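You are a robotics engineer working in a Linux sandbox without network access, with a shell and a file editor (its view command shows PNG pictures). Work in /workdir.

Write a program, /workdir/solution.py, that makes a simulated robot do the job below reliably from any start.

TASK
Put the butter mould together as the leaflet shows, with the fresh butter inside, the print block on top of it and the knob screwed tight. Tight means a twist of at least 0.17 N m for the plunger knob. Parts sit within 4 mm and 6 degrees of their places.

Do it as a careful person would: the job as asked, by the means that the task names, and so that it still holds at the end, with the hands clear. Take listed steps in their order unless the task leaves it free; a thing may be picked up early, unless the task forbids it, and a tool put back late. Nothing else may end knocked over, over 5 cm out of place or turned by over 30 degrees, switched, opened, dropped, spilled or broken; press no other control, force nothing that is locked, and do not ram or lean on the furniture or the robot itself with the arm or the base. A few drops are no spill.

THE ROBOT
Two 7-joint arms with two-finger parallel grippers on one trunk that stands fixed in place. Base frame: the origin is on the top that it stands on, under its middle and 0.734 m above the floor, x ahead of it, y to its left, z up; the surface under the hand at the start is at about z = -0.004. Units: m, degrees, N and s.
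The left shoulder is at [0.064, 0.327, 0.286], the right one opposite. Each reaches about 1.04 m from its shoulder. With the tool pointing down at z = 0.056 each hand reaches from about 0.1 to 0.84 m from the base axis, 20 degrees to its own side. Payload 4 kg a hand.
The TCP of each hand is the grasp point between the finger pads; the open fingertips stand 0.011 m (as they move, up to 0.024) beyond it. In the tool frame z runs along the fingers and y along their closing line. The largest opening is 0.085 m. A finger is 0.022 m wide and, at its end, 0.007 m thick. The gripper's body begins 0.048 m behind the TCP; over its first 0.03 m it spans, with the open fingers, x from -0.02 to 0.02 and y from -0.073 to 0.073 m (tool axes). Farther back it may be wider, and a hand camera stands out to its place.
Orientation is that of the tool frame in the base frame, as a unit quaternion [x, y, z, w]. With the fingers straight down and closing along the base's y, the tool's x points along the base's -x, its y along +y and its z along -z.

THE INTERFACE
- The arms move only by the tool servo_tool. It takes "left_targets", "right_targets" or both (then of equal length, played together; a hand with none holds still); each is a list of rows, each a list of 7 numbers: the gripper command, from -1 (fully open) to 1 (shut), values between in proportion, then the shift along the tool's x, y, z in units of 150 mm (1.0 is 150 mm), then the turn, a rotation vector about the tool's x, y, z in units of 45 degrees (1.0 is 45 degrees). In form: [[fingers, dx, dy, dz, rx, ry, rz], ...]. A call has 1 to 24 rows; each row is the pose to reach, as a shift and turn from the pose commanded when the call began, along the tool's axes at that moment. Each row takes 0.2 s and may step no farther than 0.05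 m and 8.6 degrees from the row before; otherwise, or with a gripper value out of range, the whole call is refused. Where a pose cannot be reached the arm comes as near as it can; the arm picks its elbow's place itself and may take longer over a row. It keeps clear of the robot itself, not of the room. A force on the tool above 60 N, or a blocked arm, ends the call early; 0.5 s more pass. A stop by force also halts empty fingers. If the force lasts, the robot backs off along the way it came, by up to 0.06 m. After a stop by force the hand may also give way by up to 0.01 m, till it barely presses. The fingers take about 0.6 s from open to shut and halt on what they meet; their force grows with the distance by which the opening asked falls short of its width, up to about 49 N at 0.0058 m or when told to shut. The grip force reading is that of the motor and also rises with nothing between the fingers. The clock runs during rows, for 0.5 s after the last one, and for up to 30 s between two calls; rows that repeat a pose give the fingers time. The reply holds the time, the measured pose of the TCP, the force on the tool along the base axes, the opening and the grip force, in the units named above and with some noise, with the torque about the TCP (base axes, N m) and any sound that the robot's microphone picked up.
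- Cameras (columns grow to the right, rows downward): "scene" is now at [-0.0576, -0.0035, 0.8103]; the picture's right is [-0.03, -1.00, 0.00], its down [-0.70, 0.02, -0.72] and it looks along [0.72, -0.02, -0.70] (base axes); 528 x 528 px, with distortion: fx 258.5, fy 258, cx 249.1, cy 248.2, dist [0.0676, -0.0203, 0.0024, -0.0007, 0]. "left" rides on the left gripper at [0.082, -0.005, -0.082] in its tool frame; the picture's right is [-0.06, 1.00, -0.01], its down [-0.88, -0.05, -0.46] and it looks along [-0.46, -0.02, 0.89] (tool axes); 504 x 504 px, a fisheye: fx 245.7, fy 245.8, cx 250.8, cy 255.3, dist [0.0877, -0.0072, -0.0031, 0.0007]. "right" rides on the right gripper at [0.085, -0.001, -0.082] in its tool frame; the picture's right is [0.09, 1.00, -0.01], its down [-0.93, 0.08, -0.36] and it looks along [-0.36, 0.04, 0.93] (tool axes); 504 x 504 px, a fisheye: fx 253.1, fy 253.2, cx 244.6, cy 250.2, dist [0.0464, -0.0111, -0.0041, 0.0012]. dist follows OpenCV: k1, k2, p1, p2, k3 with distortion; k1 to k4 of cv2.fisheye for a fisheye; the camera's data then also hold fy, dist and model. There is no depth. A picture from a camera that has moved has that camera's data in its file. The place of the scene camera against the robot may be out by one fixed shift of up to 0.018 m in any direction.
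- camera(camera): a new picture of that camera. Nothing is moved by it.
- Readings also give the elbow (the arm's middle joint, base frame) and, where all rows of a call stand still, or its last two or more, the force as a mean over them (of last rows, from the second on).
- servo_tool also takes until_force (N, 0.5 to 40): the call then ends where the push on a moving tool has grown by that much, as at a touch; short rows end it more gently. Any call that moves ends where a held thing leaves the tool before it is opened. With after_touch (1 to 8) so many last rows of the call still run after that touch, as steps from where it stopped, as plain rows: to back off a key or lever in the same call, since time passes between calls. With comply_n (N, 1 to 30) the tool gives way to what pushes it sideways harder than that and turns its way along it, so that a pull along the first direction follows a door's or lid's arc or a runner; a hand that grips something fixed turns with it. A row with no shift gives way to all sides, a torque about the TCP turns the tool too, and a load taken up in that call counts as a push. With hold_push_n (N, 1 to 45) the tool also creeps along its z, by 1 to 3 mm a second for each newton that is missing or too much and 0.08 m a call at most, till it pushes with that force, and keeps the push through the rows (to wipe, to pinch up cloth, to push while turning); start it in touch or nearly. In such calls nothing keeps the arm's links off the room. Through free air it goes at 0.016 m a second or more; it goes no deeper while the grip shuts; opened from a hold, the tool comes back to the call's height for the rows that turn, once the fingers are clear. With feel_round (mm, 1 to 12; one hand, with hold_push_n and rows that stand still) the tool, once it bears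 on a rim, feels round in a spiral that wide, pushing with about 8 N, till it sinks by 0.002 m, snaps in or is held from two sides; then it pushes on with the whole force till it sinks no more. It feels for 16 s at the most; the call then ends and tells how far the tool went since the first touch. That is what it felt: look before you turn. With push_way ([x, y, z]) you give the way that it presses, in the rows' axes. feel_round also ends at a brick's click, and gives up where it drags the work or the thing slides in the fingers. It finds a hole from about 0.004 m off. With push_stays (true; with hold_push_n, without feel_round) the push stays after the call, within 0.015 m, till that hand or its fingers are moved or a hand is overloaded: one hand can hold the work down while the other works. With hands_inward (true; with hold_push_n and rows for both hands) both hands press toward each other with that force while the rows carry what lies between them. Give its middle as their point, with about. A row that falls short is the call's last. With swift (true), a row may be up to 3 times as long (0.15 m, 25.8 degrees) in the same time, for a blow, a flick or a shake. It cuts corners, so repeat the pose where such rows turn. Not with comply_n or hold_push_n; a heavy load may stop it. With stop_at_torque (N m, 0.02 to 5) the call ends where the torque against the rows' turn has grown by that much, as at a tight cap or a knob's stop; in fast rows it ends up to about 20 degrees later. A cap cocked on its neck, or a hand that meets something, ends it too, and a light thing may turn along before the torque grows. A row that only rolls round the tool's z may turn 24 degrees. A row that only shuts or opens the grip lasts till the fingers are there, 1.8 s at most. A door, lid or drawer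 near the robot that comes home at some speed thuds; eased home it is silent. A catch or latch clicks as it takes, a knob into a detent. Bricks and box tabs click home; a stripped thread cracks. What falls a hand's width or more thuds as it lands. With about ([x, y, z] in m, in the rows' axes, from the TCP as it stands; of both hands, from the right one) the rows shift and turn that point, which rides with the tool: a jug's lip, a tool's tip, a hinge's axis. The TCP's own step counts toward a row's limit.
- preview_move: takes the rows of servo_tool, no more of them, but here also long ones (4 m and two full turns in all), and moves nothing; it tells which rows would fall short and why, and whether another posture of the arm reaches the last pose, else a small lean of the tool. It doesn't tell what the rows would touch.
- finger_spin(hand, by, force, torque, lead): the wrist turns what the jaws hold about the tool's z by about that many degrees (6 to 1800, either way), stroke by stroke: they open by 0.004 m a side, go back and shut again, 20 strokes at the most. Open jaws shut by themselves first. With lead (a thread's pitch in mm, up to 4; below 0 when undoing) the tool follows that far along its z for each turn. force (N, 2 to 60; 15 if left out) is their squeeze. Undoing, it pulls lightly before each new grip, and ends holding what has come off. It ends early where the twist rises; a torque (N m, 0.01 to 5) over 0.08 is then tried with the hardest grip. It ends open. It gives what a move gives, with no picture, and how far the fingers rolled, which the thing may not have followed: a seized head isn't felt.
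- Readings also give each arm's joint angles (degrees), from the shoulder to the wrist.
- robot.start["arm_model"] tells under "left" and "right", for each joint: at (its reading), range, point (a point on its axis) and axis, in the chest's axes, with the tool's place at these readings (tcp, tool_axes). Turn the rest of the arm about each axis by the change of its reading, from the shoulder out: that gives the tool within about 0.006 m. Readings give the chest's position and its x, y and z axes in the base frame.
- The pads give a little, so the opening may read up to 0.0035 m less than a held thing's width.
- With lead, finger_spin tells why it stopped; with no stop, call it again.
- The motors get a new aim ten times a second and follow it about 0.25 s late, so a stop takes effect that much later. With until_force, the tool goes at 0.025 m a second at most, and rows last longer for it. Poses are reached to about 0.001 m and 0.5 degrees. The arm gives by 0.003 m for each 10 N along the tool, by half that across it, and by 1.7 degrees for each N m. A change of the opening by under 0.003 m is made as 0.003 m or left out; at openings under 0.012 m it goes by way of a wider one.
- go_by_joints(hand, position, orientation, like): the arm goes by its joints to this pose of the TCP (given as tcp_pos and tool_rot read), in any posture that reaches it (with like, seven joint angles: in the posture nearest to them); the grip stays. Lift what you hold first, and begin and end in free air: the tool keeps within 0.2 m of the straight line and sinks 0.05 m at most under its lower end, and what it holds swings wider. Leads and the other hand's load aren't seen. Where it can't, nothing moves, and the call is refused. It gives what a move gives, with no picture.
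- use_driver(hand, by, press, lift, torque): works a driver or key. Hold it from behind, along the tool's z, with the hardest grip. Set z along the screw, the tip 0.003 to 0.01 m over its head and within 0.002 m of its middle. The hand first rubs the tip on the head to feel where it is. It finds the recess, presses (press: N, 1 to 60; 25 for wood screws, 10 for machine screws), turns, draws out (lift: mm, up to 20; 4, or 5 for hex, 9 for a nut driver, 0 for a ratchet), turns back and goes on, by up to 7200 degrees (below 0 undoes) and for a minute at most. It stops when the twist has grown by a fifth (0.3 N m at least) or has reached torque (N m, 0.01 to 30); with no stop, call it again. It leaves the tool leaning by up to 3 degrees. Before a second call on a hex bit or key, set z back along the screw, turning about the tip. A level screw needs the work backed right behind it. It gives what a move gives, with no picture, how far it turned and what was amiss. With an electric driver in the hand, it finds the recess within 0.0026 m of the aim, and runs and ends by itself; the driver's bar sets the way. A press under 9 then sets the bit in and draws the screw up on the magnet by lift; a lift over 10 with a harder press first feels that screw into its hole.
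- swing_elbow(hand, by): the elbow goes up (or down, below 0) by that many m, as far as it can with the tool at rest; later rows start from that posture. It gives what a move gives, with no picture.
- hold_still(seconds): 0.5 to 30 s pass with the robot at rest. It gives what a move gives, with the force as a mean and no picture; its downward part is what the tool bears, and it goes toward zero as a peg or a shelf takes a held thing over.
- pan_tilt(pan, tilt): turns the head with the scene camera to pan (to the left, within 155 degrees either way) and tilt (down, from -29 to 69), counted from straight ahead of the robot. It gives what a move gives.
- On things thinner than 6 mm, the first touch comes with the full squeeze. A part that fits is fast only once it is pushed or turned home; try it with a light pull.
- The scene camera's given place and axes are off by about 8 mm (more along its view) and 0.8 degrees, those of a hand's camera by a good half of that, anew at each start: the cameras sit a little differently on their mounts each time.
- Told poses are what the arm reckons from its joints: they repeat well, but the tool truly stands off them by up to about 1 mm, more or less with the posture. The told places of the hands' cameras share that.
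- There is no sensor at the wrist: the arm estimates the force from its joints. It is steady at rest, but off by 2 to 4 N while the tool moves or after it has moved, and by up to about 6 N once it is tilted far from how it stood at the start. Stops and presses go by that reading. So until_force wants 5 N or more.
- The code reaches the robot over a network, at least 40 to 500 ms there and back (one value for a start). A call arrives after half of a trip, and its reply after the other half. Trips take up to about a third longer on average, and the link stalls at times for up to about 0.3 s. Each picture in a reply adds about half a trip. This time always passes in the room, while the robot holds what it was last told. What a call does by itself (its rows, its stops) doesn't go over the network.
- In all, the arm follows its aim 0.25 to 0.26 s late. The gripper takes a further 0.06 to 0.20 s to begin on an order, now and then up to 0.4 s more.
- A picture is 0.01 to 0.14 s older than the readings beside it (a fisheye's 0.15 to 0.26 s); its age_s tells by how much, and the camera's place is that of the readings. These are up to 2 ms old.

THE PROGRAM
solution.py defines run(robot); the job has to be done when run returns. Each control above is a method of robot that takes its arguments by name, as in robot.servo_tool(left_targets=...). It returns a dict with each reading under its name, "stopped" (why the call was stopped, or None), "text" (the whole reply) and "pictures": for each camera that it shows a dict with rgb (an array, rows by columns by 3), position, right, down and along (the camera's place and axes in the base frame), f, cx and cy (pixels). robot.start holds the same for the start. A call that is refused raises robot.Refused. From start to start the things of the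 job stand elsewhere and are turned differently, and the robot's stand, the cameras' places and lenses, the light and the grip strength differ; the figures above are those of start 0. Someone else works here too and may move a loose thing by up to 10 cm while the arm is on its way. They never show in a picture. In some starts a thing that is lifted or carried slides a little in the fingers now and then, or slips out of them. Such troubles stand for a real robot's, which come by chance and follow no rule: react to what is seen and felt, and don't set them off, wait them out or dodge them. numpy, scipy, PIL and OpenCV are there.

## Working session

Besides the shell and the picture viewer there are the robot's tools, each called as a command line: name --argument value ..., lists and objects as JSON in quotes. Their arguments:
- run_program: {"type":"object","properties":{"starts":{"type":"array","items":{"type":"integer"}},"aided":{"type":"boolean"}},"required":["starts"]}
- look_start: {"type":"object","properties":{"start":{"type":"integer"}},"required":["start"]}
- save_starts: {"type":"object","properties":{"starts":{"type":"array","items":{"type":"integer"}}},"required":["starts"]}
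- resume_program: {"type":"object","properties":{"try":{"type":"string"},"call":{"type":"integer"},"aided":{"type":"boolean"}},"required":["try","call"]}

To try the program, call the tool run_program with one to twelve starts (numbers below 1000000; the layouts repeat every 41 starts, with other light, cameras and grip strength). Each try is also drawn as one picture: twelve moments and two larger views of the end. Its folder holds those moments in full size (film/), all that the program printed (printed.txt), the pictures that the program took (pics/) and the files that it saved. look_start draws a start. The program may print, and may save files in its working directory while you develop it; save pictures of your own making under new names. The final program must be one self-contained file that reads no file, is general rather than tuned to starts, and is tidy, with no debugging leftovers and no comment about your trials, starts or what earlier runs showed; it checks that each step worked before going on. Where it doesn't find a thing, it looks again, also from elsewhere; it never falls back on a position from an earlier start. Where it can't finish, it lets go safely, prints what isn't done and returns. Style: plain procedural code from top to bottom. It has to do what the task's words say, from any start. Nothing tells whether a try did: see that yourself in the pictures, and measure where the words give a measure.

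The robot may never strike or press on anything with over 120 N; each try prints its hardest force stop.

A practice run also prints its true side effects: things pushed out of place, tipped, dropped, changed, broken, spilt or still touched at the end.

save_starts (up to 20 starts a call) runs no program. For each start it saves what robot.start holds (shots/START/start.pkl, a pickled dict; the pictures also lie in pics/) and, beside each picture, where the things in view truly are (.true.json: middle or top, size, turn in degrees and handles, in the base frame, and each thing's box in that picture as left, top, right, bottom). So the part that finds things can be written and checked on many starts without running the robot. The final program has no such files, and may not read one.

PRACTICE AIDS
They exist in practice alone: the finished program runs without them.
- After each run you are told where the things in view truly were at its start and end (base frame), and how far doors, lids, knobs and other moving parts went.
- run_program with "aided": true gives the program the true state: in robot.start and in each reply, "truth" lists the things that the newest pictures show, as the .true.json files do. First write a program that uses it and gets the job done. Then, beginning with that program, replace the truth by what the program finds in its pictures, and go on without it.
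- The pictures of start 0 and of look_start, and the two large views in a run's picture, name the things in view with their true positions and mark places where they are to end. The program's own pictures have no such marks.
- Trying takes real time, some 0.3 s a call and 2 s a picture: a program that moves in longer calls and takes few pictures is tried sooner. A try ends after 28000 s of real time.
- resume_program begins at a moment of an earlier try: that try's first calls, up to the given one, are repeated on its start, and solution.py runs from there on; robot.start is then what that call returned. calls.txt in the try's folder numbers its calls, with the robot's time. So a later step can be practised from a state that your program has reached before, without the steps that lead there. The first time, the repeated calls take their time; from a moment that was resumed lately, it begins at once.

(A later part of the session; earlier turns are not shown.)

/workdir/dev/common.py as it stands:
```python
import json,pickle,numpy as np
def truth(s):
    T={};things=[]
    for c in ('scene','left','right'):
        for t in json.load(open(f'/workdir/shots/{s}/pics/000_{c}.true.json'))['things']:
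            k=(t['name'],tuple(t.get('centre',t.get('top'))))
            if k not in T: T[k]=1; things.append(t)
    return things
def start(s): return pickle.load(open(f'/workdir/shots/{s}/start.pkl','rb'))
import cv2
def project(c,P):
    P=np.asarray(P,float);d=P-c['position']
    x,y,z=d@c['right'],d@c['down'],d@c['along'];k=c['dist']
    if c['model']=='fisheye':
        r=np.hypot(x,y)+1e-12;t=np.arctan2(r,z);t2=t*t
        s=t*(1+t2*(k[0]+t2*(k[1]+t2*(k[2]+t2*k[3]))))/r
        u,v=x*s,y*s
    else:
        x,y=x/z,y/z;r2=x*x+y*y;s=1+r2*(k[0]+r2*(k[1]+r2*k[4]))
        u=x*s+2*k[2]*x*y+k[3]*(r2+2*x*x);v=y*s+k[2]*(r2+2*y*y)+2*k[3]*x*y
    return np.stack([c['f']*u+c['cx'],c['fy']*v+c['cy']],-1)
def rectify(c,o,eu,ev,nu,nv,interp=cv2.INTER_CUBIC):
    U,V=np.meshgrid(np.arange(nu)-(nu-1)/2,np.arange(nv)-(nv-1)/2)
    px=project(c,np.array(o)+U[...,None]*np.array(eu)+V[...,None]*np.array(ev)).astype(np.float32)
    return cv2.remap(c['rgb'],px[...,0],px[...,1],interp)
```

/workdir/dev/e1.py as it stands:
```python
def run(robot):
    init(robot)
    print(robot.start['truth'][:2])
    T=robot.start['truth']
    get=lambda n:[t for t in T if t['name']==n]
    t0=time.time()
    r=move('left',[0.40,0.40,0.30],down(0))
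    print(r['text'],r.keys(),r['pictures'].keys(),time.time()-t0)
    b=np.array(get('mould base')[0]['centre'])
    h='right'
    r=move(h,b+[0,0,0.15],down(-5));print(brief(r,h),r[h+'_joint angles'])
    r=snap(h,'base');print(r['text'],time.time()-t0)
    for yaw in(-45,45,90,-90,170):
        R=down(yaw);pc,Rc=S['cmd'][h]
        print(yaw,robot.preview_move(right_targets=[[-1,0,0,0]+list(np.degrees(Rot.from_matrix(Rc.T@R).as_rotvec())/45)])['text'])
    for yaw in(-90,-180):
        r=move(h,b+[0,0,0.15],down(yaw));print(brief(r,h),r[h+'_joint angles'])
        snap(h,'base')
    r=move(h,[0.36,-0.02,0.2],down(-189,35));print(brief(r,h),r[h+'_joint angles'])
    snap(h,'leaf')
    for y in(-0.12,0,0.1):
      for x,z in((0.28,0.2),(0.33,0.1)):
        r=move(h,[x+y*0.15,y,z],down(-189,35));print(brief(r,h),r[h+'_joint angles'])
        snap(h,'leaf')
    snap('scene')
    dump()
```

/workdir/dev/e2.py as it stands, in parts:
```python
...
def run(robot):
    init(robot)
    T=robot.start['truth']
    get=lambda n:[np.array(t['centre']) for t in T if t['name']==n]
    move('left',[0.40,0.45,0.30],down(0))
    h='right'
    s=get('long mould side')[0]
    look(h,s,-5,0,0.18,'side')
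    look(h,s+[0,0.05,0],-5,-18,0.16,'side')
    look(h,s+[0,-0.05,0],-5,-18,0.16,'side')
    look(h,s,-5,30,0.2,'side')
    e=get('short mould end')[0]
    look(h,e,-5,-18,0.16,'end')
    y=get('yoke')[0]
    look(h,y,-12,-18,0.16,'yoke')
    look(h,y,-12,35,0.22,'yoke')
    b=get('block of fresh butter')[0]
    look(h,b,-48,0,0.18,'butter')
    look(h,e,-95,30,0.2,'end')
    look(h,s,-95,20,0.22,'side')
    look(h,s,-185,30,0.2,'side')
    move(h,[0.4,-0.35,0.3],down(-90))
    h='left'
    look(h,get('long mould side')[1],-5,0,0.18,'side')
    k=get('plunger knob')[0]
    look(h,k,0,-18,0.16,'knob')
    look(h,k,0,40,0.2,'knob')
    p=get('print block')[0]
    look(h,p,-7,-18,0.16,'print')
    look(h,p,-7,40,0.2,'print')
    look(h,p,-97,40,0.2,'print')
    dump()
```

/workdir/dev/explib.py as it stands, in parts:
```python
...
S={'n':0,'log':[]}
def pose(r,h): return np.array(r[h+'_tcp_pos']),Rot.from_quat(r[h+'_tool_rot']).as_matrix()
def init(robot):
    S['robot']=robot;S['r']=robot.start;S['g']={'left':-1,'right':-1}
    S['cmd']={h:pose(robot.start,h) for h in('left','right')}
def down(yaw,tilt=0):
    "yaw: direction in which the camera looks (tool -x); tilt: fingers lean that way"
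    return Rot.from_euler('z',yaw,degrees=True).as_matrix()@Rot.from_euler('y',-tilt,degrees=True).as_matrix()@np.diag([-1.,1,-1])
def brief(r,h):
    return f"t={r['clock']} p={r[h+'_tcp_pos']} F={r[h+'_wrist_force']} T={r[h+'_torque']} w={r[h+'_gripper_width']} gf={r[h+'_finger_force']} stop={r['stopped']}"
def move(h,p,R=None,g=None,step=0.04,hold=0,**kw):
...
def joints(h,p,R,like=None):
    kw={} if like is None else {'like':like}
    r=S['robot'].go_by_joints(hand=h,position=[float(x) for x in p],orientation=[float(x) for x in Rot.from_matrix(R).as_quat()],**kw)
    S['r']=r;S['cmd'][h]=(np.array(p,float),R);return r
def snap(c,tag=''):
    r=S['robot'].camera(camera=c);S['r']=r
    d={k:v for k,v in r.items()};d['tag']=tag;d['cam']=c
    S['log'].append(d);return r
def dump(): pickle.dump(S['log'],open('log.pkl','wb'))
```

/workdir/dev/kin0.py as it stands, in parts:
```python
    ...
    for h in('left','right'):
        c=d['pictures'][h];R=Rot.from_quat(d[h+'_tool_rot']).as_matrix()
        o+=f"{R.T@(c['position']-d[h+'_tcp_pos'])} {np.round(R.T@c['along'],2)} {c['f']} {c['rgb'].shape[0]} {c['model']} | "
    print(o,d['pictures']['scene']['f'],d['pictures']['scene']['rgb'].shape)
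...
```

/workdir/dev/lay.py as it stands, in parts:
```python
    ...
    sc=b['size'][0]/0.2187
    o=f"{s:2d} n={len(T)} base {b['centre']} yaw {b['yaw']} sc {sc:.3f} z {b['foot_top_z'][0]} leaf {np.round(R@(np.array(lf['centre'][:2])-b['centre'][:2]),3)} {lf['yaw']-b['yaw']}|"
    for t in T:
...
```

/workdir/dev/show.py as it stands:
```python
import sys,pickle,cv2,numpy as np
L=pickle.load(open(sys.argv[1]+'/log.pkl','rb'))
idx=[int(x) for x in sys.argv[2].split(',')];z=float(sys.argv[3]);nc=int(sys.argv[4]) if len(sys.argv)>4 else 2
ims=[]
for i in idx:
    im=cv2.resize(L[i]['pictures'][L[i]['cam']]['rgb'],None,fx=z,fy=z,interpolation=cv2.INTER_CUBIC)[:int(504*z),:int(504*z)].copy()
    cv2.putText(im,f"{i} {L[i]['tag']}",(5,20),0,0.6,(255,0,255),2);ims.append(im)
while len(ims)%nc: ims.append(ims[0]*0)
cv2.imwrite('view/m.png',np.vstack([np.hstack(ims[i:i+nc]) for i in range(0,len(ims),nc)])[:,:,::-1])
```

```bash
cd /workdir; cat > dev/geo.py <<'E'
"Offline bundle adjustment with free dimensions."
import sys; sys.path.insert(0,'/workdir/dev')
from common import *
from scipy.spatial.transform import Rotation as Rot
import itertools
np.set_printoptions(precision=3,suppress=True,linewidth=170)
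D=dict(bL=110,bW=65,bH=30,sl=91,s0=27,s1=40,sd=12, L=90,T=5.5,H=66,g0=50.5,g1=61.5,gd=4.5,n0=67,n1=83,nd=8, eT=4.5,eW=31,eH=54, yT=7,yL=53,yH=30,yi=40,yb=14, pL=49.3,pW=26.4,pH=26, uL=48,uW=25.5,uH=40,ur=3,kR=17,k0=20,k1=31,kH=37,kr=10,k2=12,k3=35)
def mir(boxes,ax):
    out=list(boxes)
    for b in boxes:
        c=list(b);c[2*ax],c[2*ax+1]=-b[2*ax+1],-b[2*ax];out.append(c)
    return out
def boxes(kind,D):
    globals().update(D)
    if kind=='base': B=[[-bL,bL,-bW,bW,0,bH-sd],[-sl,sl,-s0,s0,bH-sd,bH]]+mir([[-sl,sl,s1,bW,bH-sd,bH]],1)+mir([[sl,bL,-bW,bW,bH-sd,bH]],0)
    if kind=='side': B=[[-g0,g0,-T,T,0,H]]+mir([[g0,g1,-T,T-gd,0,H],[g1,n0,-T,T,0,H],[n0,n1,-T,T,0,H-nd],[n1,L,-T,T,0,H]],0)
    if kind=='end': B=[[-eT,eT,-eW,eW,0,eH]]
    if kind=='yoke': B=[[-yT,yT,-yi,yi,yb,yH]]+mir([[-yT,yT,yi,yL,0,yH]],1)
    if kind=='print': B=[[-pL,pL,-pW,pW,0,pH]]
    if kind=='butter': B=[[-uL+2,uL-2,-uW+2,uW-2,2,uH-2]]
    if kind=='knob': B=[[-11,11,-11,11,k0+1,k1]]
    return np.array(B,float).reshape(-1,3,2)/1000
def cloud(kind,D):
    globals().update(D)
    if kind=='butter':
        dirs=np.array([d for d in itertools.product((0,.5,1),repeat=3) if max(d)==1]);dirs/=np.linalg.norm(dirs,axis=1)[:,None]
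        return np.vstack([(np.array([uL-ur,uW-ur,uH/2-ur])+dirs*ur)*s+[0,0,uH/2] for s in itertools.product((-1,1),repeat=3)])/1000
    a=np.arange(48)*np.pi/24
    return np.vstack([np.c_[r*np.cos(a),r*np.sin(a),a*0+z] for r,z in((kR,k0),(kR,k1),(k2,k3),(3,kH))])/1000
def inside(P,B): return ((P[:,None]>B[None,:,:,0])&(P[:,None]<B[None,:,:,1])).all(2).any(1)
def samples(kind):
    B=boxes(kind,D);out=[];seen=set()
    for i,b in enumerate(B):
        for ax in range(3):
            o=[k for k in range(3) if k!=ax];n=max(1,int(round((b[ax,1]-b[ax,0])/0.005)))
            for u,v in itertools.product((0,1),repeat=2):
                for j in range(n):
                    w=np.zeros((2,3));w[:,o[0]]=u;w[:,o[1]]=v;w[:,ax]=[(j+.25)/n,(j+.75)/n]
                    cnt=[]
                    for p in b[:,0]+w*(b[:,1]-b[:,0]):
                        q=np.tile(p,(4,1));q[:,o]+=np.array([[1,1],[1,-1],[-1,1],[-1,-1]])*1e-4;cnt.append(inside(q,B).sum())
                    if cnt==[1,1]: out.append((i,w))
    return np.array([o[0] for o in out]),np.array([o[1] for o in out])
def blocked(P,eye,B):
    d=eye-P;d[np.abs(d)<1e-9]=1e-9
    t=(B[None]+[1e-4,-1e-4]-P[:,None,:,None])/d[:,None,:,None]
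    a=t.min(3).max(2);b=t.max(3).min(2)
    return ((a<b)&(b>0)&(a<1)).any(1)
def H4(R,p):
    M=np.eye(4);M[:3,:3]=R;M[:3,3]=p;return M
def ex(v): return H4(Rot.from_rotvec(v[3:6]).as_matrix(),v[:3])
def ap(M,P): return P@M[:3,:3].T+M[:3,3]
def camM(c): return H4(np.c_[c['right'],c['down'],c['along']],c['position'])
def proj(c,M,P,intr=(0,0,0,0)):
    d=np.array(c['dist'])+0.;d[0]+=intr[3]
    return project(dict(position=M[:3,3],right=M[:3,0],down=M[:3,1],along=M[:3,2],dist=d,model=c['model'],f=c['f']+intr[0],fy=c['fy']+intr[0],cx=c['cx']+intr[1],cy=c['cy']+intr[2]),P)
KIND={'mould base':'base','long mould side':'side','short mould end':'end','yoke':'yoke','print block':'print','block of fresh butter':'butter','plunger knob':'knob'}
def solve(logs,things,scale,free_intr=False,free_dims=True,iters=(7,7,5,4,3,2.5,2,2,2),far=0.3):
    views=[]
    for r in logs:
        if r['cam']=='scene':continue
        c=r['pictures'][r['cam']];h=r['cam']
        views.append(dict(c=c,h=h,M=camM(c),im=c['rgb'].astype(np.float32),tool=H4(Rot.from_quat(r[h+'_tool_rot']).as_matrix(),r[h+'_tcp_pos']),w=r[h+'_gripper_width']))
    parts=[dict(kind=KIND[t['name']],M=H4(Rot.from_euler('z',t['yaw'],degrees=True).as_matrix(),t['centre'][:2]+[t['foot_top_z'][0]])) for t in things if t['name'] in KIND]
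    names=list(D);SM={k:samples(k) for k in('base','side','end','yoke','print')}
    nd=len(names);oc={'left':nd,'right':nd+11};op=nd+22;ov=op+6*len(parts);N=ov+6*len(views)
    sig=np.r_[[1e-3 if(n=='bL' or not free_dims) else 3 for n in names],np.tile([.004]*3+[.01]*3+[.5]+([3,3,3,.02] if free_intr else [1e-4]*4),2),np.tile([.001,.001,.0003,.001,.001,.01],len(parts)),np.tile([.0003]*3+[.0007]*3,len(views))]
    x=np.zeros(N)
    def local(kind,key,x):
        Dx={n:D[n]+x[i] for i,n in enumerate(names)}
        if kind in SM:
            B=boxes(kind,Dx)[SM[kind][0][key]];return (B[:,None,:,0]+SM[kind][1][key]*(B[:,None,:,1]-B[:,None,:,0]))*scale
        C=cloud(kind,Dx)*scale;i,j,w=key
        return C[i][:,None]*(1-w[...,None])+C[j][:,None]*w[...,None]
    def cm(vi,x): v=views[vi];return v['M']@ex(x[ov+6*vi:])@ex(x[oc[v['h']]:])
    def pm(pi,x): return parts[pi]['M']@ex(x[op+6*pi:])
    def pix(vi,pi,key,x):
        v=views[vi];return proj(v['c'],cm(vi,x),ap(pm(pi,x),local(parts[pi]['kind'],key,x)),x[oc[v['h']]+7:oc[v['h']]+11])
    for R in iters:
        A=np.diag(1/sig**2);g=-x/sig**2;res=[];Dx={n:D[n]+x[i] for i,n in enumerate(names)};draw=[]
        for vi,v in enumerate(views):
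            eye=cm(vi,x)[:3,3]
            for pi,p in enumerate(parts):
                M=pm(pi,x)
                if np.linalg.norm(M[:3,3]-eye)>far:continue
                if p['kind'] in SM: key=np.arange(len(SM[p['kind']][0]));sub=lambda k,m:k[m]
                else:
                    C=ap(M,cloud(p['kind'],Dx)*scale);d=C-eye;z=d.mean(0);z/=np.linalg.norm(z);a=np.cross(z,[1,.3,0]);a/=np.linalg.norm(a);b=np.cross(z,a)
                    hi=cv2.convexHull((np.c_[d@a,d@b]/(d@z)[:,None]*1000).astype(np.float32),returnPoints=False)[:,0];K=[]
                    for i,j in zip(hi,np.roll(hi,1)):
                        n=int(np.linalg.norm(C[i]-C[j])/0.005+0.6);K+=[(i,j,[(k+.25)/n,(k+.75)/n]) for k in range(n)]
                    key=tuple(np.array(z) for z in zip(*K));sub=lambda k,m:tuple(z[m] for z in k)
                P=ap(M,local(p['kind'],key,x)).mean(1);ok=np.ones(len(P),bool)
                for qi,q in enumerate(parts):
                    I=np.linalg.inv(pm(qi,x));ok&=~blocked(ap(I,P),ap(I,eye),boxes(q['kind'],Dx)*scale)
                I=np.linalg.inv(v['tool']);w=v['w']/2
                ok&=~blocked(ap(I,P),ap(I,eye),np.array(mir([[-.016,.016,w-.004,w+.018,-.05,.03],[-.022,.022,w-.01,w+.04,-.06,-.012]],1)+[[-.04,.04,-.08,.08,-.2,-.045]]).reshape(-1,3,2))
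                q=pix(vi,pi,key,x);m=q.mean(1);t=q[:,1]-q[:,0];tl=np.linalg.norm(t,axis=1)
                ok&=(m>10).all(1)&(m<494).all(1)&(np.linalg.norm(m-252,axis=1)<280)&(tl>1.0)
                if ok.sum()<5:continue
                key=sub(key,ok);q=q[ok];m=m[ok];n=np.c_[-t[ok,1],t[ok,0]]/tl[ok,None]
                s=np.arange(-R-1,R+1.01,.5);G=(q[:,0,None]+(q[:,1]-q[:,0])[:,None]*np.linspace(0,1,5)[:,None])[:,:,None]+n[:,None,None]*s[:,None]
                G=G.astype(np.float32).reshape(len(q),-1,2);pr=cv2.remap(v['im'],G[...,0],G[...,1],cv2.INTER_CUBIC).reshape(len(q),5,-1,3).mean(1)
                dg=pr[:,2:]-pr[:,:-2];e=np.linalg.norm(dg,axis=2);pk=(e[:,1:-1]>=e[:,2:])&(e[:,1:-1]>=e[:,:-2]);ss=s[2:-2]
                sc=e[:,1:-1]*pk*np.exp(-.5*(ss/R*1.3)**2);k=sc.argmax(1);ii=np.arange(len(k));a,b,c=e[ii,k],e[ii,k+1],e[ii,k+2]
                off=ss[k]+.25*(a-c)/np.minimum(a-2*b+c,-1e-6);good=(sc.max(1)>10);off=np.where(good,off,0);sg=np.sign(dg[ii,k+1].sum(1))
                tgt=m+n*off[:,None]
                f=lambda x:((pix(vi,pi,key,x).mean(1)-tgt)*n).sum(1)-sg*x[oc[v['h']]+6]
                r0=f(x);ids=np.r_[np.arange(nd if free_dims else 0),oc[v['h']]+np.arange(11),op+6*pi+np.arange(6),ov+6*vi+np.arange(6)].astype(int);J=np.zeros((len(r0),len(ids)))
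                for a_,i in enumerate(ids):
                    y=x.copy();y[i]+=1e-5;J[:,a_]=(f(y)-r0)/1e-5
                w=good*np.minimum(b/40,1)**2/(1+(r0/(R/5))**2)/.3**2
                A[np.ix_(ids,ids)]+=J.T@(J*w[:,None]);g[ids]-=J.T@(w*r0);res+=list(r0[good&(b>25)]);draw.append((vi,m,tgt,good))
        x=x+np.linalg.solve(A,g);print(R,len(res),np.median(np.abs(res)))
    sd_=np.sqrt(np.diag(np.linalg.inv(A)))
    print('  '.join(f"{n}={D[n]+x[i]:.2f}({sd_[i]:.2f})" for i,n in enumerate(names)))
    for h in oc: print(h,x[oc[h]:oc[h]+3]*1000,np.degrees(x[oc[h]+3:oc[h]+6]),x[oc[h]+6:oc[h]+11])
    for pi,p in enumerate(parts): print(p['kind'],x[op+6*pi:][:3]*1000,np.degrees(x[op+6*pi:][3:6]))
    V=x[ov:].reshape(-1,6);print('view rms',V[:,:3].std(0)*1000,np.degrees(V[:,3:].std(0)))
    return views,draw
def show(views,draw,idx,z=1.7,nc=2):
    ims=[]
    for vi in idx:
        im=cv2.resize(views[vi]['c']['rgb'],None,fx=z,fy=z,interpolation=cv2.INTER_CUBIC)
        for v,m,t,g in draw:
            if v==vi:
                for a,k in zip((m+.5)*z-.5,g): cv2.circle(im,tuple(np.round(a).astype(int)),1,(255,0,0) if k else (0,0,255),-1)
        ims.append(im[:int(400*z)])
    cv2.imwrite('/workdir/view/m.png',np.vstack([np.hstack(ims[i:i+nc]) for i in range(0,len(ims),nc)])[:,:,::-1])
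if __name__=='__main__':
    logs=pickle.load(open('runs/004_start0/log.pkl','rb'))+pickle.load(open('runs/003_start0/log.pkl','rb'))[:4]
    views,draw=solve(logs,truth(0),0.865/0.87,free_intr=True)
    show(views,draw,[3,6,13,17])
E
time python3 dev/geo.py
```

```text
Traceback (most recent call last):
  File "/workdir/dev/geo.py", line 132, in <module>
    views,draw=solve(logs,truth(0),0.865/0.87,free_intr=True)
               ~~~~~^^^^^^^^^^^^^^^^^^^^^^^^^^^^^^^^^^^^^^^^^
  File "/workdir/dev/geo.py", line 63, in solve
    views.append(dict(c=c,h=h,M=camM(c),im=c['rgb'].astype(np.float32),tool=H4(Rot.from_quat(r[h+'_tool_rot']).as_matrix(),r[h+'_tcp_pos']),w=r[h+'_gripper_width']))
                                                                                             ~^^^^^^^^^^^^^^^
KeyError: 'right_tool_rot'

real	0m0.322s
user	0m0.437s
sys	0m0.075s
```

```bash
cd /workdir; python3 - <<'E'
import re,pickle
print(pickle.load(open('runs/004_start0/log.pkl','rb'))[0].keys())
s=open('dev/geo.py').read()
s=s.replace("tool=H4(Rot.from_quat(r[h+'_tool_rot']).as_matrix(),r[h+'_tcp_pos']),w=r[h+'_gripper_width']","tool=camM(c)@np.linalg.inv(camM(st['pictures'][h]))@H4(Rot.from_quat(st[h+'_tool_rot']).as_matrix(),st[h+'_tcp_pos']),w=0.085")
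s=s.replace("def solve(logs,things,","def solve(logs,st,things,").replace("solve(logs,truth(0)","solve(logs,start(0),truth(0)")
open('dev/geo.py','w').write(s)
E
time python3 dev/geo.py
```

```text
dict_keys(['stopped', 'text', 'taken', 'truth', 'pictures', 'tag', 'cam'])
7 5388 3.1732829511165708
7 5983 0.7811186971613795
5 5872 0.284944418817743
4 5804 0.2153671868145569
3 5711 0.18059105569874226
2.5 5739 0.1475583145570954
2 5516 0.1307010786633664
2 5574 0.12123329937456448
2 5580 0.11618141998641293
bL=110.00(0.00)  bW=64.87(0.02)  bH=29.51(0.10)  sl=90.86(0.04)  s0=26.99(0.02)  s1=39.06(0.02)  sd=12.00(3.00)  L=89.83(0.06)  T=5.45(0.01)  H=63.93(0.08)  g0=55.34(0.11)  g1=60.26(0.06)  gd=-0.21(0.07)  n0=67.15(0.06)  n1=82.81(0.07)  nd=8.03(0.08)  eT=4.49(0.01)  eW=30.78(0.02)  eH=51.54(0.10)  yT=6.94(0.02)  yL=52.76(0.04)  yH=28.03(0.09)  yi=39.38(0.06)  yb=13.71(0.09)  pL=49.45(0.04)  pW=26.47(0.02)  pH=25.63(0.06)  uL=48.20(0.10)  uW=25.63(0.06)  uH=39.46(0.23)  ur=3.82(0.27)  kR=17.02(0.04)  k0=18.76(0.34)  k1=29.54(0.37)  kH=37.00(3.00)  kr=10.00(3.00)  k2=13.93(1.29)  k3=35.92(2.71)
left [-3.674 -5.924  0.557] [-0.452  0.605 -0.389] [ 0.017  0.257 -0.942 -0.432 -0.003]
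right [ 2.272 -2.563 -2.205] [0.124 0.033 0.533] [ 0.193  0.189  0.109 -0.049 -0.001]
base [-0.323 -0.248 -1.054] [-0.167  0.019 -0.225]
side [-1.032 -0.097  0.569] [-0.123  0.024 -0.323]
end [0.344 0.418 1.083] [ 0.058 -0.052 -0.273]
yoke [-0.927  0.161 -0.061] [-0.017  0.038  0.068]
side [0.029 0.693 0.081] [-0.054 -0.009 -0.179]
end [-0.006  0.578  0.978] [-0.     0.043 -0.255]
yoke [ 0.257 -0.734 -0.356] [0.034 0.014 0.209]
butter [-0.833  0.433 -0.689] [-0.015 -0.016 -0.112]
print [-0.9    0.847  0.825] [ 0.052 -0.013  0.142]
knob [-0.182  0.837 -0.018] [-0.001 -0.001  0.034]
view rms [0.318 0.355 0.274] [0.047 0.033 0.042]
real	0m7.694s
user	0m10.452s
sys	0m0.169s
```

```bash
cd /workdir; cat > dev/t.py <<'E'
from geo import *
L=pickle.load(open('runs/004_start0/log.pkl','rb'))
def cam(i):
    c=dict(L[i]['pictures'][L[i]['cam']]);d={'left':[-3.674,-5.924,.557,-.452,.605,-.389],'right':[2.272,-2.563,-2.205,.124,.033,.533]}[L[i]['cam']]
    M=camM(c)@ex(np.r_[np.array(d[:3])/1000,np.radians(d[3:])]);c.update(position=M[:3,3],right=M[:3,0],down=M[:3,1],along=M[:3,2])
    if L[i]['cam']=='left':c['cx']-=.94;c['cy']-=.43
    return c
def rect(i,o,u,v,nu,nv,k=8):
    s=.865/.87/1000/k
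    im=rectify(cam(i),o,np.array(u)*s,np.array(v)*s,nu*k,nv*k)
    for x in range(-(nu//2)//5*5,nu//2,5): X=int(nu*k/2+x*k);cv2.line(im,(X,0),(X,8 if x%10 else 16),(255,0,0));x%10 or cv2.putText(im,str(x),(X-8,28),0,.4,(255,0,0))
    for y in range(-(nv//2)//5*5,nv//2,5): X=int(nv*k/2+y*k);cv2.line(im,(0,X),(8 if y%10 else 16,X),(255,0,0));y%10 or cv2.putText(im,str(y),(18,X+4),0,.4,(255,0,0))
    return im
a=np.radians(84.7);u=np.array([np.cos(a),np.sin(a),0]);v=np.array([-np.sin(a),np.cos(a),0]);z=np.array([0,0,1.])
o=np.array([.366,-.251,.0722])
A=rect(1,o,u,v,190,24);B=rect(3,o+v*.0055-z*.03,u,-z,190,76)
C=np.hstack([rect(13,[.6378,.2128,.027],[0,1,0],-z,60,60),rect(15,[.617,.0768,.033],[0,1,0],-z,70,60),rect(16,[.617,.0768,.033],[1,0,0],-z,60,60)])
cv2.imwrite('view/m.png',np.vstack([A,B,C])[:,:,::-1])
E
python3 dev/t.py
```

```text
(no output)
```

View /workdir/view/m.png

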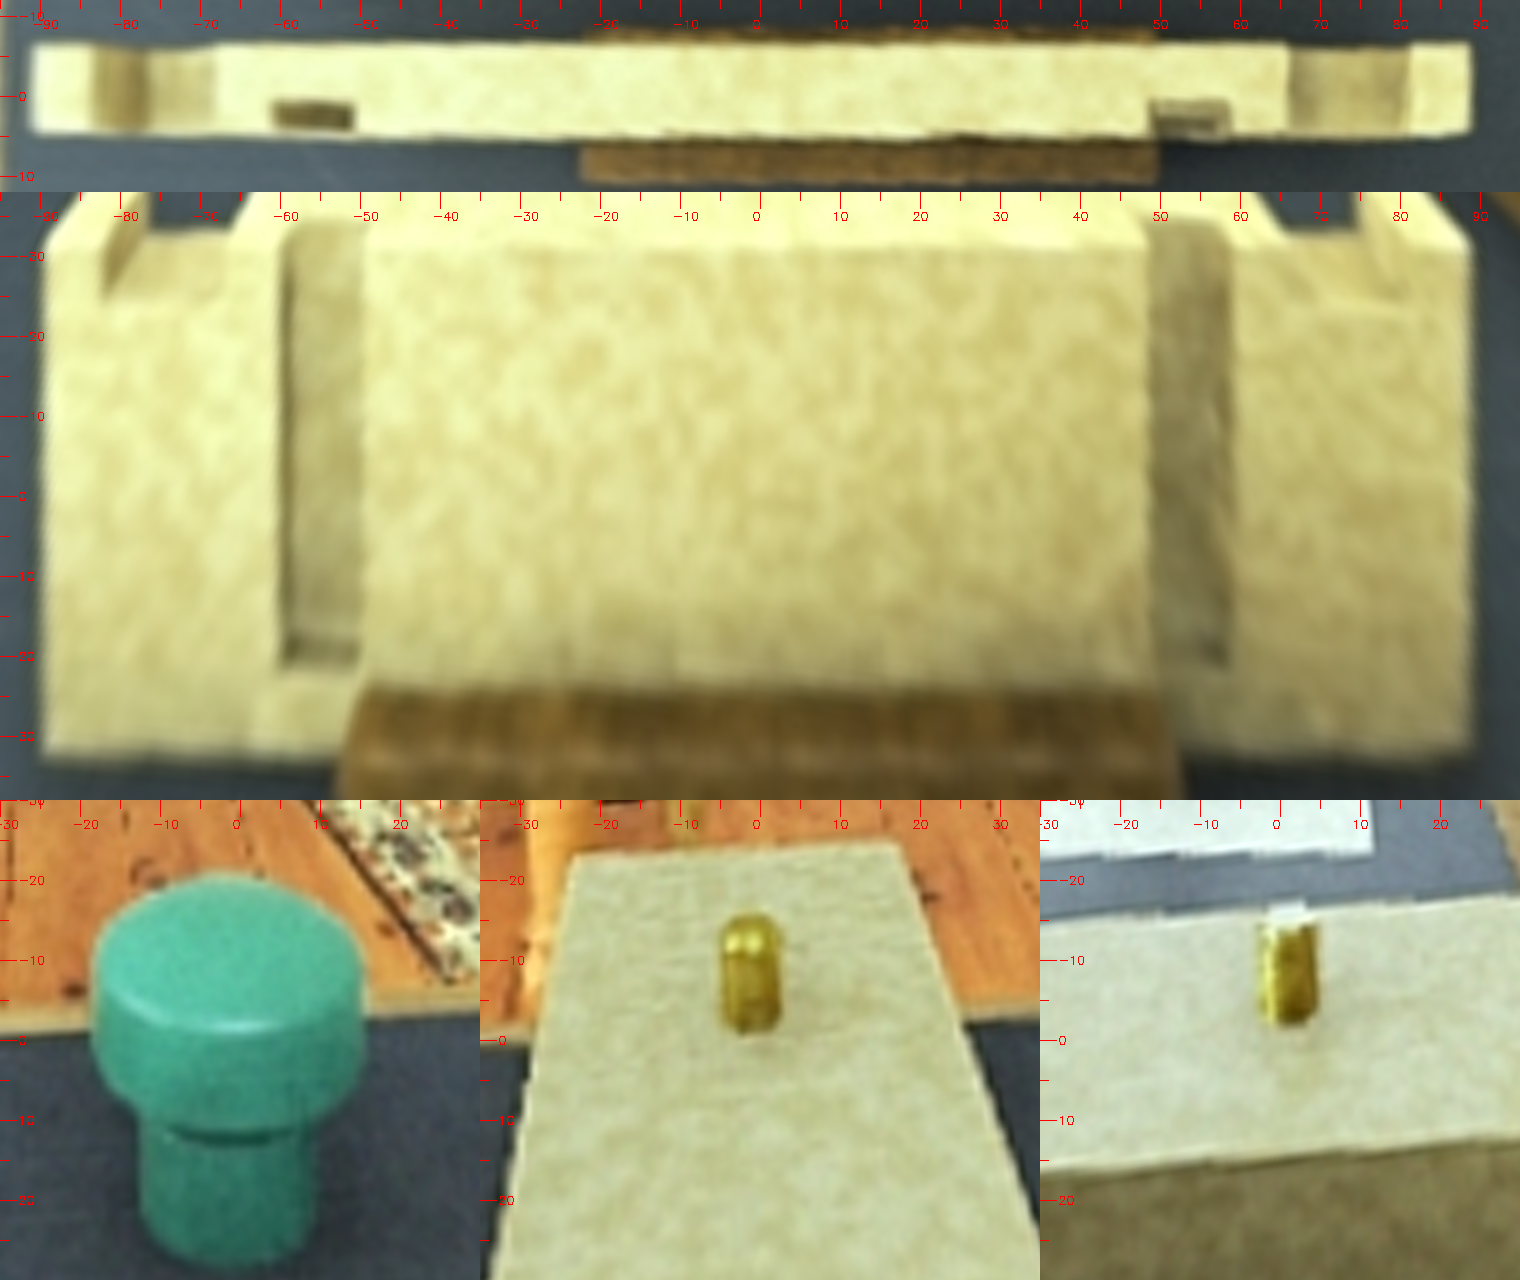

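```bash
cd /workdir
cat > dev/e3.py <<'E'
SH={'left':np.array([.06,.329,.2858]),'right':np.array([.06,-.329,.2858])}
SG={'left':np.array([-1,1,1,1,1,1,1]),'right':np.array([1,1,-1,1,-1,1,-1])}
L1,L2,L3=.4208,.3143,.3095
def ik(h,p,R,a3):
    W=p-L3*R[:,2]-SH[h];c=(W@W-L1*L1-L2*L2)/(2*L1*L2)
    if abs(c)>1:return None
    a4=np.arccos(c);a3=np.radians(a3);b=[L2*np.sin(a4)*np.cos(a3),L2*np.sin(a4)*np.sin(a3),L1+L2*c];rho=np.hypot(*W[:2])
    a1=np.arctan2(W[1],W[0])-np.arcsin(b[1]/rho);a2=np.arctan2(np.sqrt(rho**2-b[1]**2),W[2])-np.arctan2(b[0],b[2])
    M=(Rot.from_euler('ZYZ',[a1,a2,a3])*Rot.from_euler('y',a4)).as_matrix().T@R@np.diag([-1,-1,1])
    q=np.degrees([a1,a2,a3,a4,np.arctan2(M[1,2],M[0,2]),np.arccos(M[2,2]),np.arctan2(M[2,1],-M[2,0])])*SG[h]
    if (np.abs(q)<[170,120,170,141,170,114,170]).all() and q[3]>28:return q
def go(h,p,R):
    p=np.array(p,float)
    for k in range(30):
        Q=[q for q in(ik(h,p,R,a) for a in(0,25,-25)) if q is not None]
        if Q:break
        d=p-L3*R[:,2]-SH[h];d[2]=0;n=np.linalg.norm(d);p-=d/n*0.01*np.sign(n-.4)
    t0=time.time();c0=S.get('clock',0)
    try: r=joints(h,p,R,[float(x) for x in Q[0]])
    except S['robot'].Refused as e: print('REFUSED',h,p,Q[0],e);return
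    S['clock']=r['clock']
    print(h,k,np.round(Q[0]),'dq',np.round(np.abs(r[h+'_joint angles']-Q[0]).max(),1),'dp',np.round((pose(r,h)[0]-p)*1000,1),'dt %.1f real %.1f'%(r['clock']-c0,time.time()-t0),r['stopped'])
def shot(h,tag):
    r=S['robot'].hold_still(seconds=0.5);snap(h,tag);S['log'][-1]['read']={k:v for k,v in r.items() if k not in('pictures','truth')}
def run(robot):
    init(robot)
    b=[t for t in robot.start['truth'] if t['name']=='mould base'][0];ps=b['yaw'];a=np.radians(ps)
    P=lambda u,v,z:np.array(b['centre'][:2]+[z])+u*np.array([np.cos(a),np.sin(a),0])+v*np.array([-np.sin(a),np.cos(a),0])
    def eye(h,u,v,z,yaw,tilt=0,tag='survey'):
        R=down(ps+yaw,tilt);go(h,P(u,v,z)-R@[.08,0,-.08],R);shot(h,tag)
    for h in SH:
        p,R=S['cmd'][h];move(h,[p[0],p[1],0.37])
    go('right',P(-.3,-.1,.34),down(ps-90));go('left',P(.3,-.05,.34),down(ps+90))
    for h,s in(('right',-1),('left',1)):
        eye(h,s*.33,.06,.32,-90)
        eye(h,s*.10,.06,.32,-90)
        eye(h,0,.02,.23,-90,-15,'cal')
        eye(h,s*.13,0,.21,90+s*90,20,'cal')
        eye(h,0,-.13,.21,90,20,'cal')
        eye(h,-s*.06,0,.23,90-s*90,0,'cal')
        eye(h,s*.10,-.2,.32,90)
        eye(h,s*.33,-.2,.32,90)
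    snap('scene')
    dump()
E
cat dev/explib.py dev/e3.py > solution.py
```

```text
(no output)
```

run_program --starts '[0,4]' --aided true

```text
start 0: the program ran to its end; ended at 136 s after 53 calls; force stops 0; side effects: none; picture: runs/005_start0/film.png
truly, at the start (base frame, m): mould base middle [0.431, 0.012, 0.023], turned 85.0 degrees; long mould side middle [0.367, -0.251, 0.041], turned 85.0 degrees; short mould end middle [0.477, -0.192, 0.035], turned -95.0 degrees; yoke middle [0.574, -0.121, 0.023], turned 168.0 degrees; long mould side middle [0.416, 0.283, 0.041], turned 85.0 degrees; short mould end middle [0.513, 0.204, 0.035], turned -95.0 degrees; yoke middle [0.501, 0.368, 0.023], turned -82.0 degrees; block of fresh butter middle [0.591, -0.24, 0.028], turned 132.0 degrees; print block middle [0.618, 0.076, 0.028], turned 173.0 degrees; plunger knob middle [0.638, 0.212, 0.026], turned -149.0 degrees; black work board middle [0.49, 0.007, 0.008], turned 85.0 degrees; butter mould leaflet middle [0.179, 0.009, 0.129], turned 81.0 degrees
truly, at the end (base frame, m): mould base middle [0.431, 0.012, 0.023], turned 85.0 degrees; long mould side middle [0.367, -0.251, 0.041], turned 85.0 degrees; short mould end middle [0.477, -0.192, 0.035], turned -95.0 degrees; yoke middle [0.574, -0.121, 0.023], turned 168.0 degrees; long mould side middle [0.416, 0.283, 0.041], turned 85.0 degrees; short mould end middle [0.513, 0.204, 0.035], turned -95.0 degrees; yoke middle [0.501, 0.368, 0.023], turned -82.0 degrees; block of fresh butter middle [0.591, -0.24, 0.028], turned 132.0 degrees; print block middle [0.618, 0.076, 0.028], turned 173.0 degrees; plunger knob middle [0.638, 0.212, 0.026], turned -149.0 degrees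; black work board middle [0.49, 0.007, 0.008], turned 85.0 degrees
right 0 [-13.  20. -25.  78.   8.  84. 163.] dq 2.5 dp [ 0.4 -0.8  0. ] dt 4.1 real 1.5 None
left 0 [ 3. 19.  0. 78.  0. 84.  2.] dq 1.0 dp [-0.4 -0.5  0.1] dt 7.6 real 5.5 None
right 0 [-19.  13. -25. 106.   6.  62. 167.] dq 0.8 dp [ 0.4 -0.3  0.1] dt 2.2 real 1.8 None
right 0 [ 32.  23.  -0.  91.   0.  67. 143.] dq 1.9 dp [0.1 0.1 0.3] dt 5.0 real 2.0 None
right 0 [ 34.  47.  -0.  70. -10.  75. 144.] dq 3.5 dp [ 0.1 -0.3 -0.4] dt 4.0 real 1.6 None
right 0 [  30.   26.   -0.  107.  -26.   39. -106.] dq 2.3 dp [0.1 0.4 0.2] dt 15.3 real 8.3 None
right 0 [ 33.  47.  -0.  64. -12.  84. -35.] dq 0.3 dp [ 0.1 -0.3 -0.1] dt 6.3 real 2.7 None
right 0 [41. 33. -0. 91.  0. 55. 44.] dq 1.5 dp [-0.3 -0.2 -0.6] dt 6.7 real 2.8 None
right 0 [ 26.  34.  -0.  73.  -0.  74. -31.] dq 0.7 dp [0.2 0.1 0.4] dt 6.4 real 2.8 None
right 0 [ 0. 24. -0. 88. -0. 67. -5.] dq 0.3 dp [ 0.3  0.  -0.1] dt 4.0 real 1.4 None
left 0 [  17.   20.   25.   97.   -9.   65. -164.] dq 1.6 dp [ 0.   0.1 -0.1] dt 11.1 real 5.5 None
left 0 [ 29.  23.   0.  90.   0.  67. 156.] dq 3.5 dp [-0.  -0.2 -0.1] dt 18.8 real 9.8 None
left 0 [ 34.  47.   0.  70.  -7.  76. 154.] dq 3.5 dp [ 0.1 -0.2  0.3] dt 3.8 real 1.3 None
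left 0 [ 26.  27.   0. 105. -27.  44. -92.] dq 0.5 dp [0.1 0.1 0.1] dt 15.1 real 7.8 None
left 0 [ 33.  47.   0.  64.  -9.  86. -26.] dq 0.4 dp [-0.5 -0.1 -0.1] dt 6.1 real 2.8 None
left 0 [39. 32.  0. 94. -0. 54. 56.] dq 1.9 dp [-0.1  0.3 -0.1] dt 6.9 real 3.1 None
left 0 [ 25.  36.   0.  69.   0.  75. -20.] dq 0.2 dp [0.4 0.2 0. ] dt 6.5 real 2.6 None
left 0 [-0. 31.  0. 76.  0. 72.  5.] dq 1.3 dp [-0.   0.7  0.9] dt 4.2 real 1.4 None

start 4: the program ran to its end; ended at 110 s after 53 calls; force stops 0; side effects: none; picture: runs/005_start4/film.png
truly, at the start (base frame, m): mould base middle [0.478, 0.053, 0.022], turned 41.0 degrees; long mould side middle [0.255, -0.091, 0.039], turned 41.0 degrees; short mould end middle [0.373, -0.123, 0.033], turned 41.0 degrees; yoke middle [0.281, -0.145, 0.022], turned 164.0 degrees; long mould side middle [0.65, 0.257, 0.039], turned 41.0 degrees; short mould end middle [0.666, 0.135, 0.033], turned -139.0 degrees; yoke middle [0.704, 0.205, 0.022], turned 117.0 degrees; block of fresh butter middle [0.431, -0.19, 0.026], turned 129.0 degrees; print block middle [0.62, -0.002, 0.026], turned -46.0 degrees; plunger knob middle [0.822, 0.039, 0.013], turned 17.0 degrees; black work board middle [0.516, 0.01, 0.007], turned 41.0 degrees; butter mould leaflet middle [0.277, 0.193, 0.128], turned 42.0 degrees
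truly, at the end (base frame, m): mould base middle [0.478, 0.053, 0.022], turned 41.0 degrees; long mould side middle [0.255, -0.091, 0.039], turned 41.0 degrees; short mould end middle [0.373, -0.123, 0.033], turned 41.0 degrees; yoke middle [0.281, -0.145, 0.022], turned 164.0 degrees; long mould side middle [0.65, 0.257, 0.039], turned 41.0 degrees; short mould end middle [0.666, 0.135, 0.033], turned -139.0 degrees; yoke middle [0.704, 0.205, 0.022], turned 117.0 degrees; block of fresh butter middle [0.431, -0.19, 0.026], turned 129.0 degrees; print block middle [0.62, -0.002, 0.026], turned -46.0 degrees; plunger knob middle [0.822, 0.039, 0.013], turned 17.0 degrees; black work board middle [0.516, 0.01, 0.007], turned 41.0 degrees
right 0 [ 23.  -4.  -0. 104.   0.  80. 108.] dq 7.4 dp [ 0.   0.3 -0.2] dt 5.3 real 1.5 None
left 8 [ 10.  46.   0.  32.   0. 103.  39.] dq 2.6 dp [0.1 0.1 0.1] dt 5.9 real 3.9 None
right 0 [ 40.  -5.  -0. 125.   0.  60.  91.] dq 5.5 dp [0.3 0.2 0.2] dt 2.0 real 1.4 None
right 0 [40. 25. -0. 88. -0. 68. 91.] dq 0.2 dp [-0.5  0.4 -0.6] dt 4.2 real 1.6 None
right 0 [ 31.  45.  -0.  73. -16.  65. 108.] dq 2.2 dp [0.4 0.4 0.1] dt 3.6 real 1.3 None
right 0 [ 25.  29. -25. 103.  26.  32. 155.] dq 0.7 dp [-0.4 -0.1  0.4] dt 5.0 real 2.2 None
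right 0 [ 29.  44.  -0.  71. -21.  70. -70.] dq 0.2 dp [-0.4  0.2  0.2] dt 13.9 real 7.3 None
right 0 [42. 40. -0. 79.  0. 62. -1.] dq 1.4 dp [-0.2 -0.1 -0. ] dt 6.1 real 3.0 None
right 0 [ 28.  26.  -0.  85.  -0.  69. -77.] dq 1.9 dp [-0.2 -0.2  0.2] dt 6.4 real 2.9 None
right 0 [ 17.  -2.  -0. 122.  -0.  60. -66.] dq 4.1 dp [-0.4 -0.2 -0.3] dt 4.2 real 1.8 None
left 3 [   6.   54.    0.   33.    0.   93. -137.] dq 1.9 dp [ 0.1 -0.2  0.3] dt 11.5 real 6.1 None
left 0 [  24.   36.    0.   68.   -0.   76. -155.] dq 2.4 dp [ 0.2 -0.4  0. ] dt 4.1 real 1.5 None
left 0 [  36.   50.    0.   62.    3.   82. -168.] dq 0.6 dp [-0.1  0.3 -0.4] dt 3.3 real 1.1 None
left 0 [ 20.  41.   0.  78. -18.  72. -54.] dq 1.3 dp [-0.  -0.2 -0.2] dt 8.4 real 3.9 None
left 0 [37. 52.  0. 56.  4. 92. 12.] dq 2.1 dp [ 0.4 -0.2  0. ] dt 5.9 real 2.5 None
left 0 [ 31.  35.   0.  88.   0.  57. 108.] dq 1.2 dp [-0.2 -0.4  0.2] dt 7.5 real 3.5 None
left 0 [28. 52.  0. 37. -0. 91. 21.] dq 0.3 dp [ 0.  -0.  -0.6] dt 6.9 real 3.3 None
left 10 [11. 56.  0. 29.  0. 95. 38.] dq 0.6 dp [ 0.3  0.6 -0.1] dt 3.6 real 1.2 None
```

```bash
cd /workdir; sed -i "s/^    print(h,k,np.round(Q\[0\])/    if r['stopped'] or np.abs(r[h+'_joint angles']-Q[0]).max()>12: print(h,k,np.round(Q[0])/" dev/e3.py; cat dev/explib.py dev/e3.py > solution.py
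```

```text
(no output)
```

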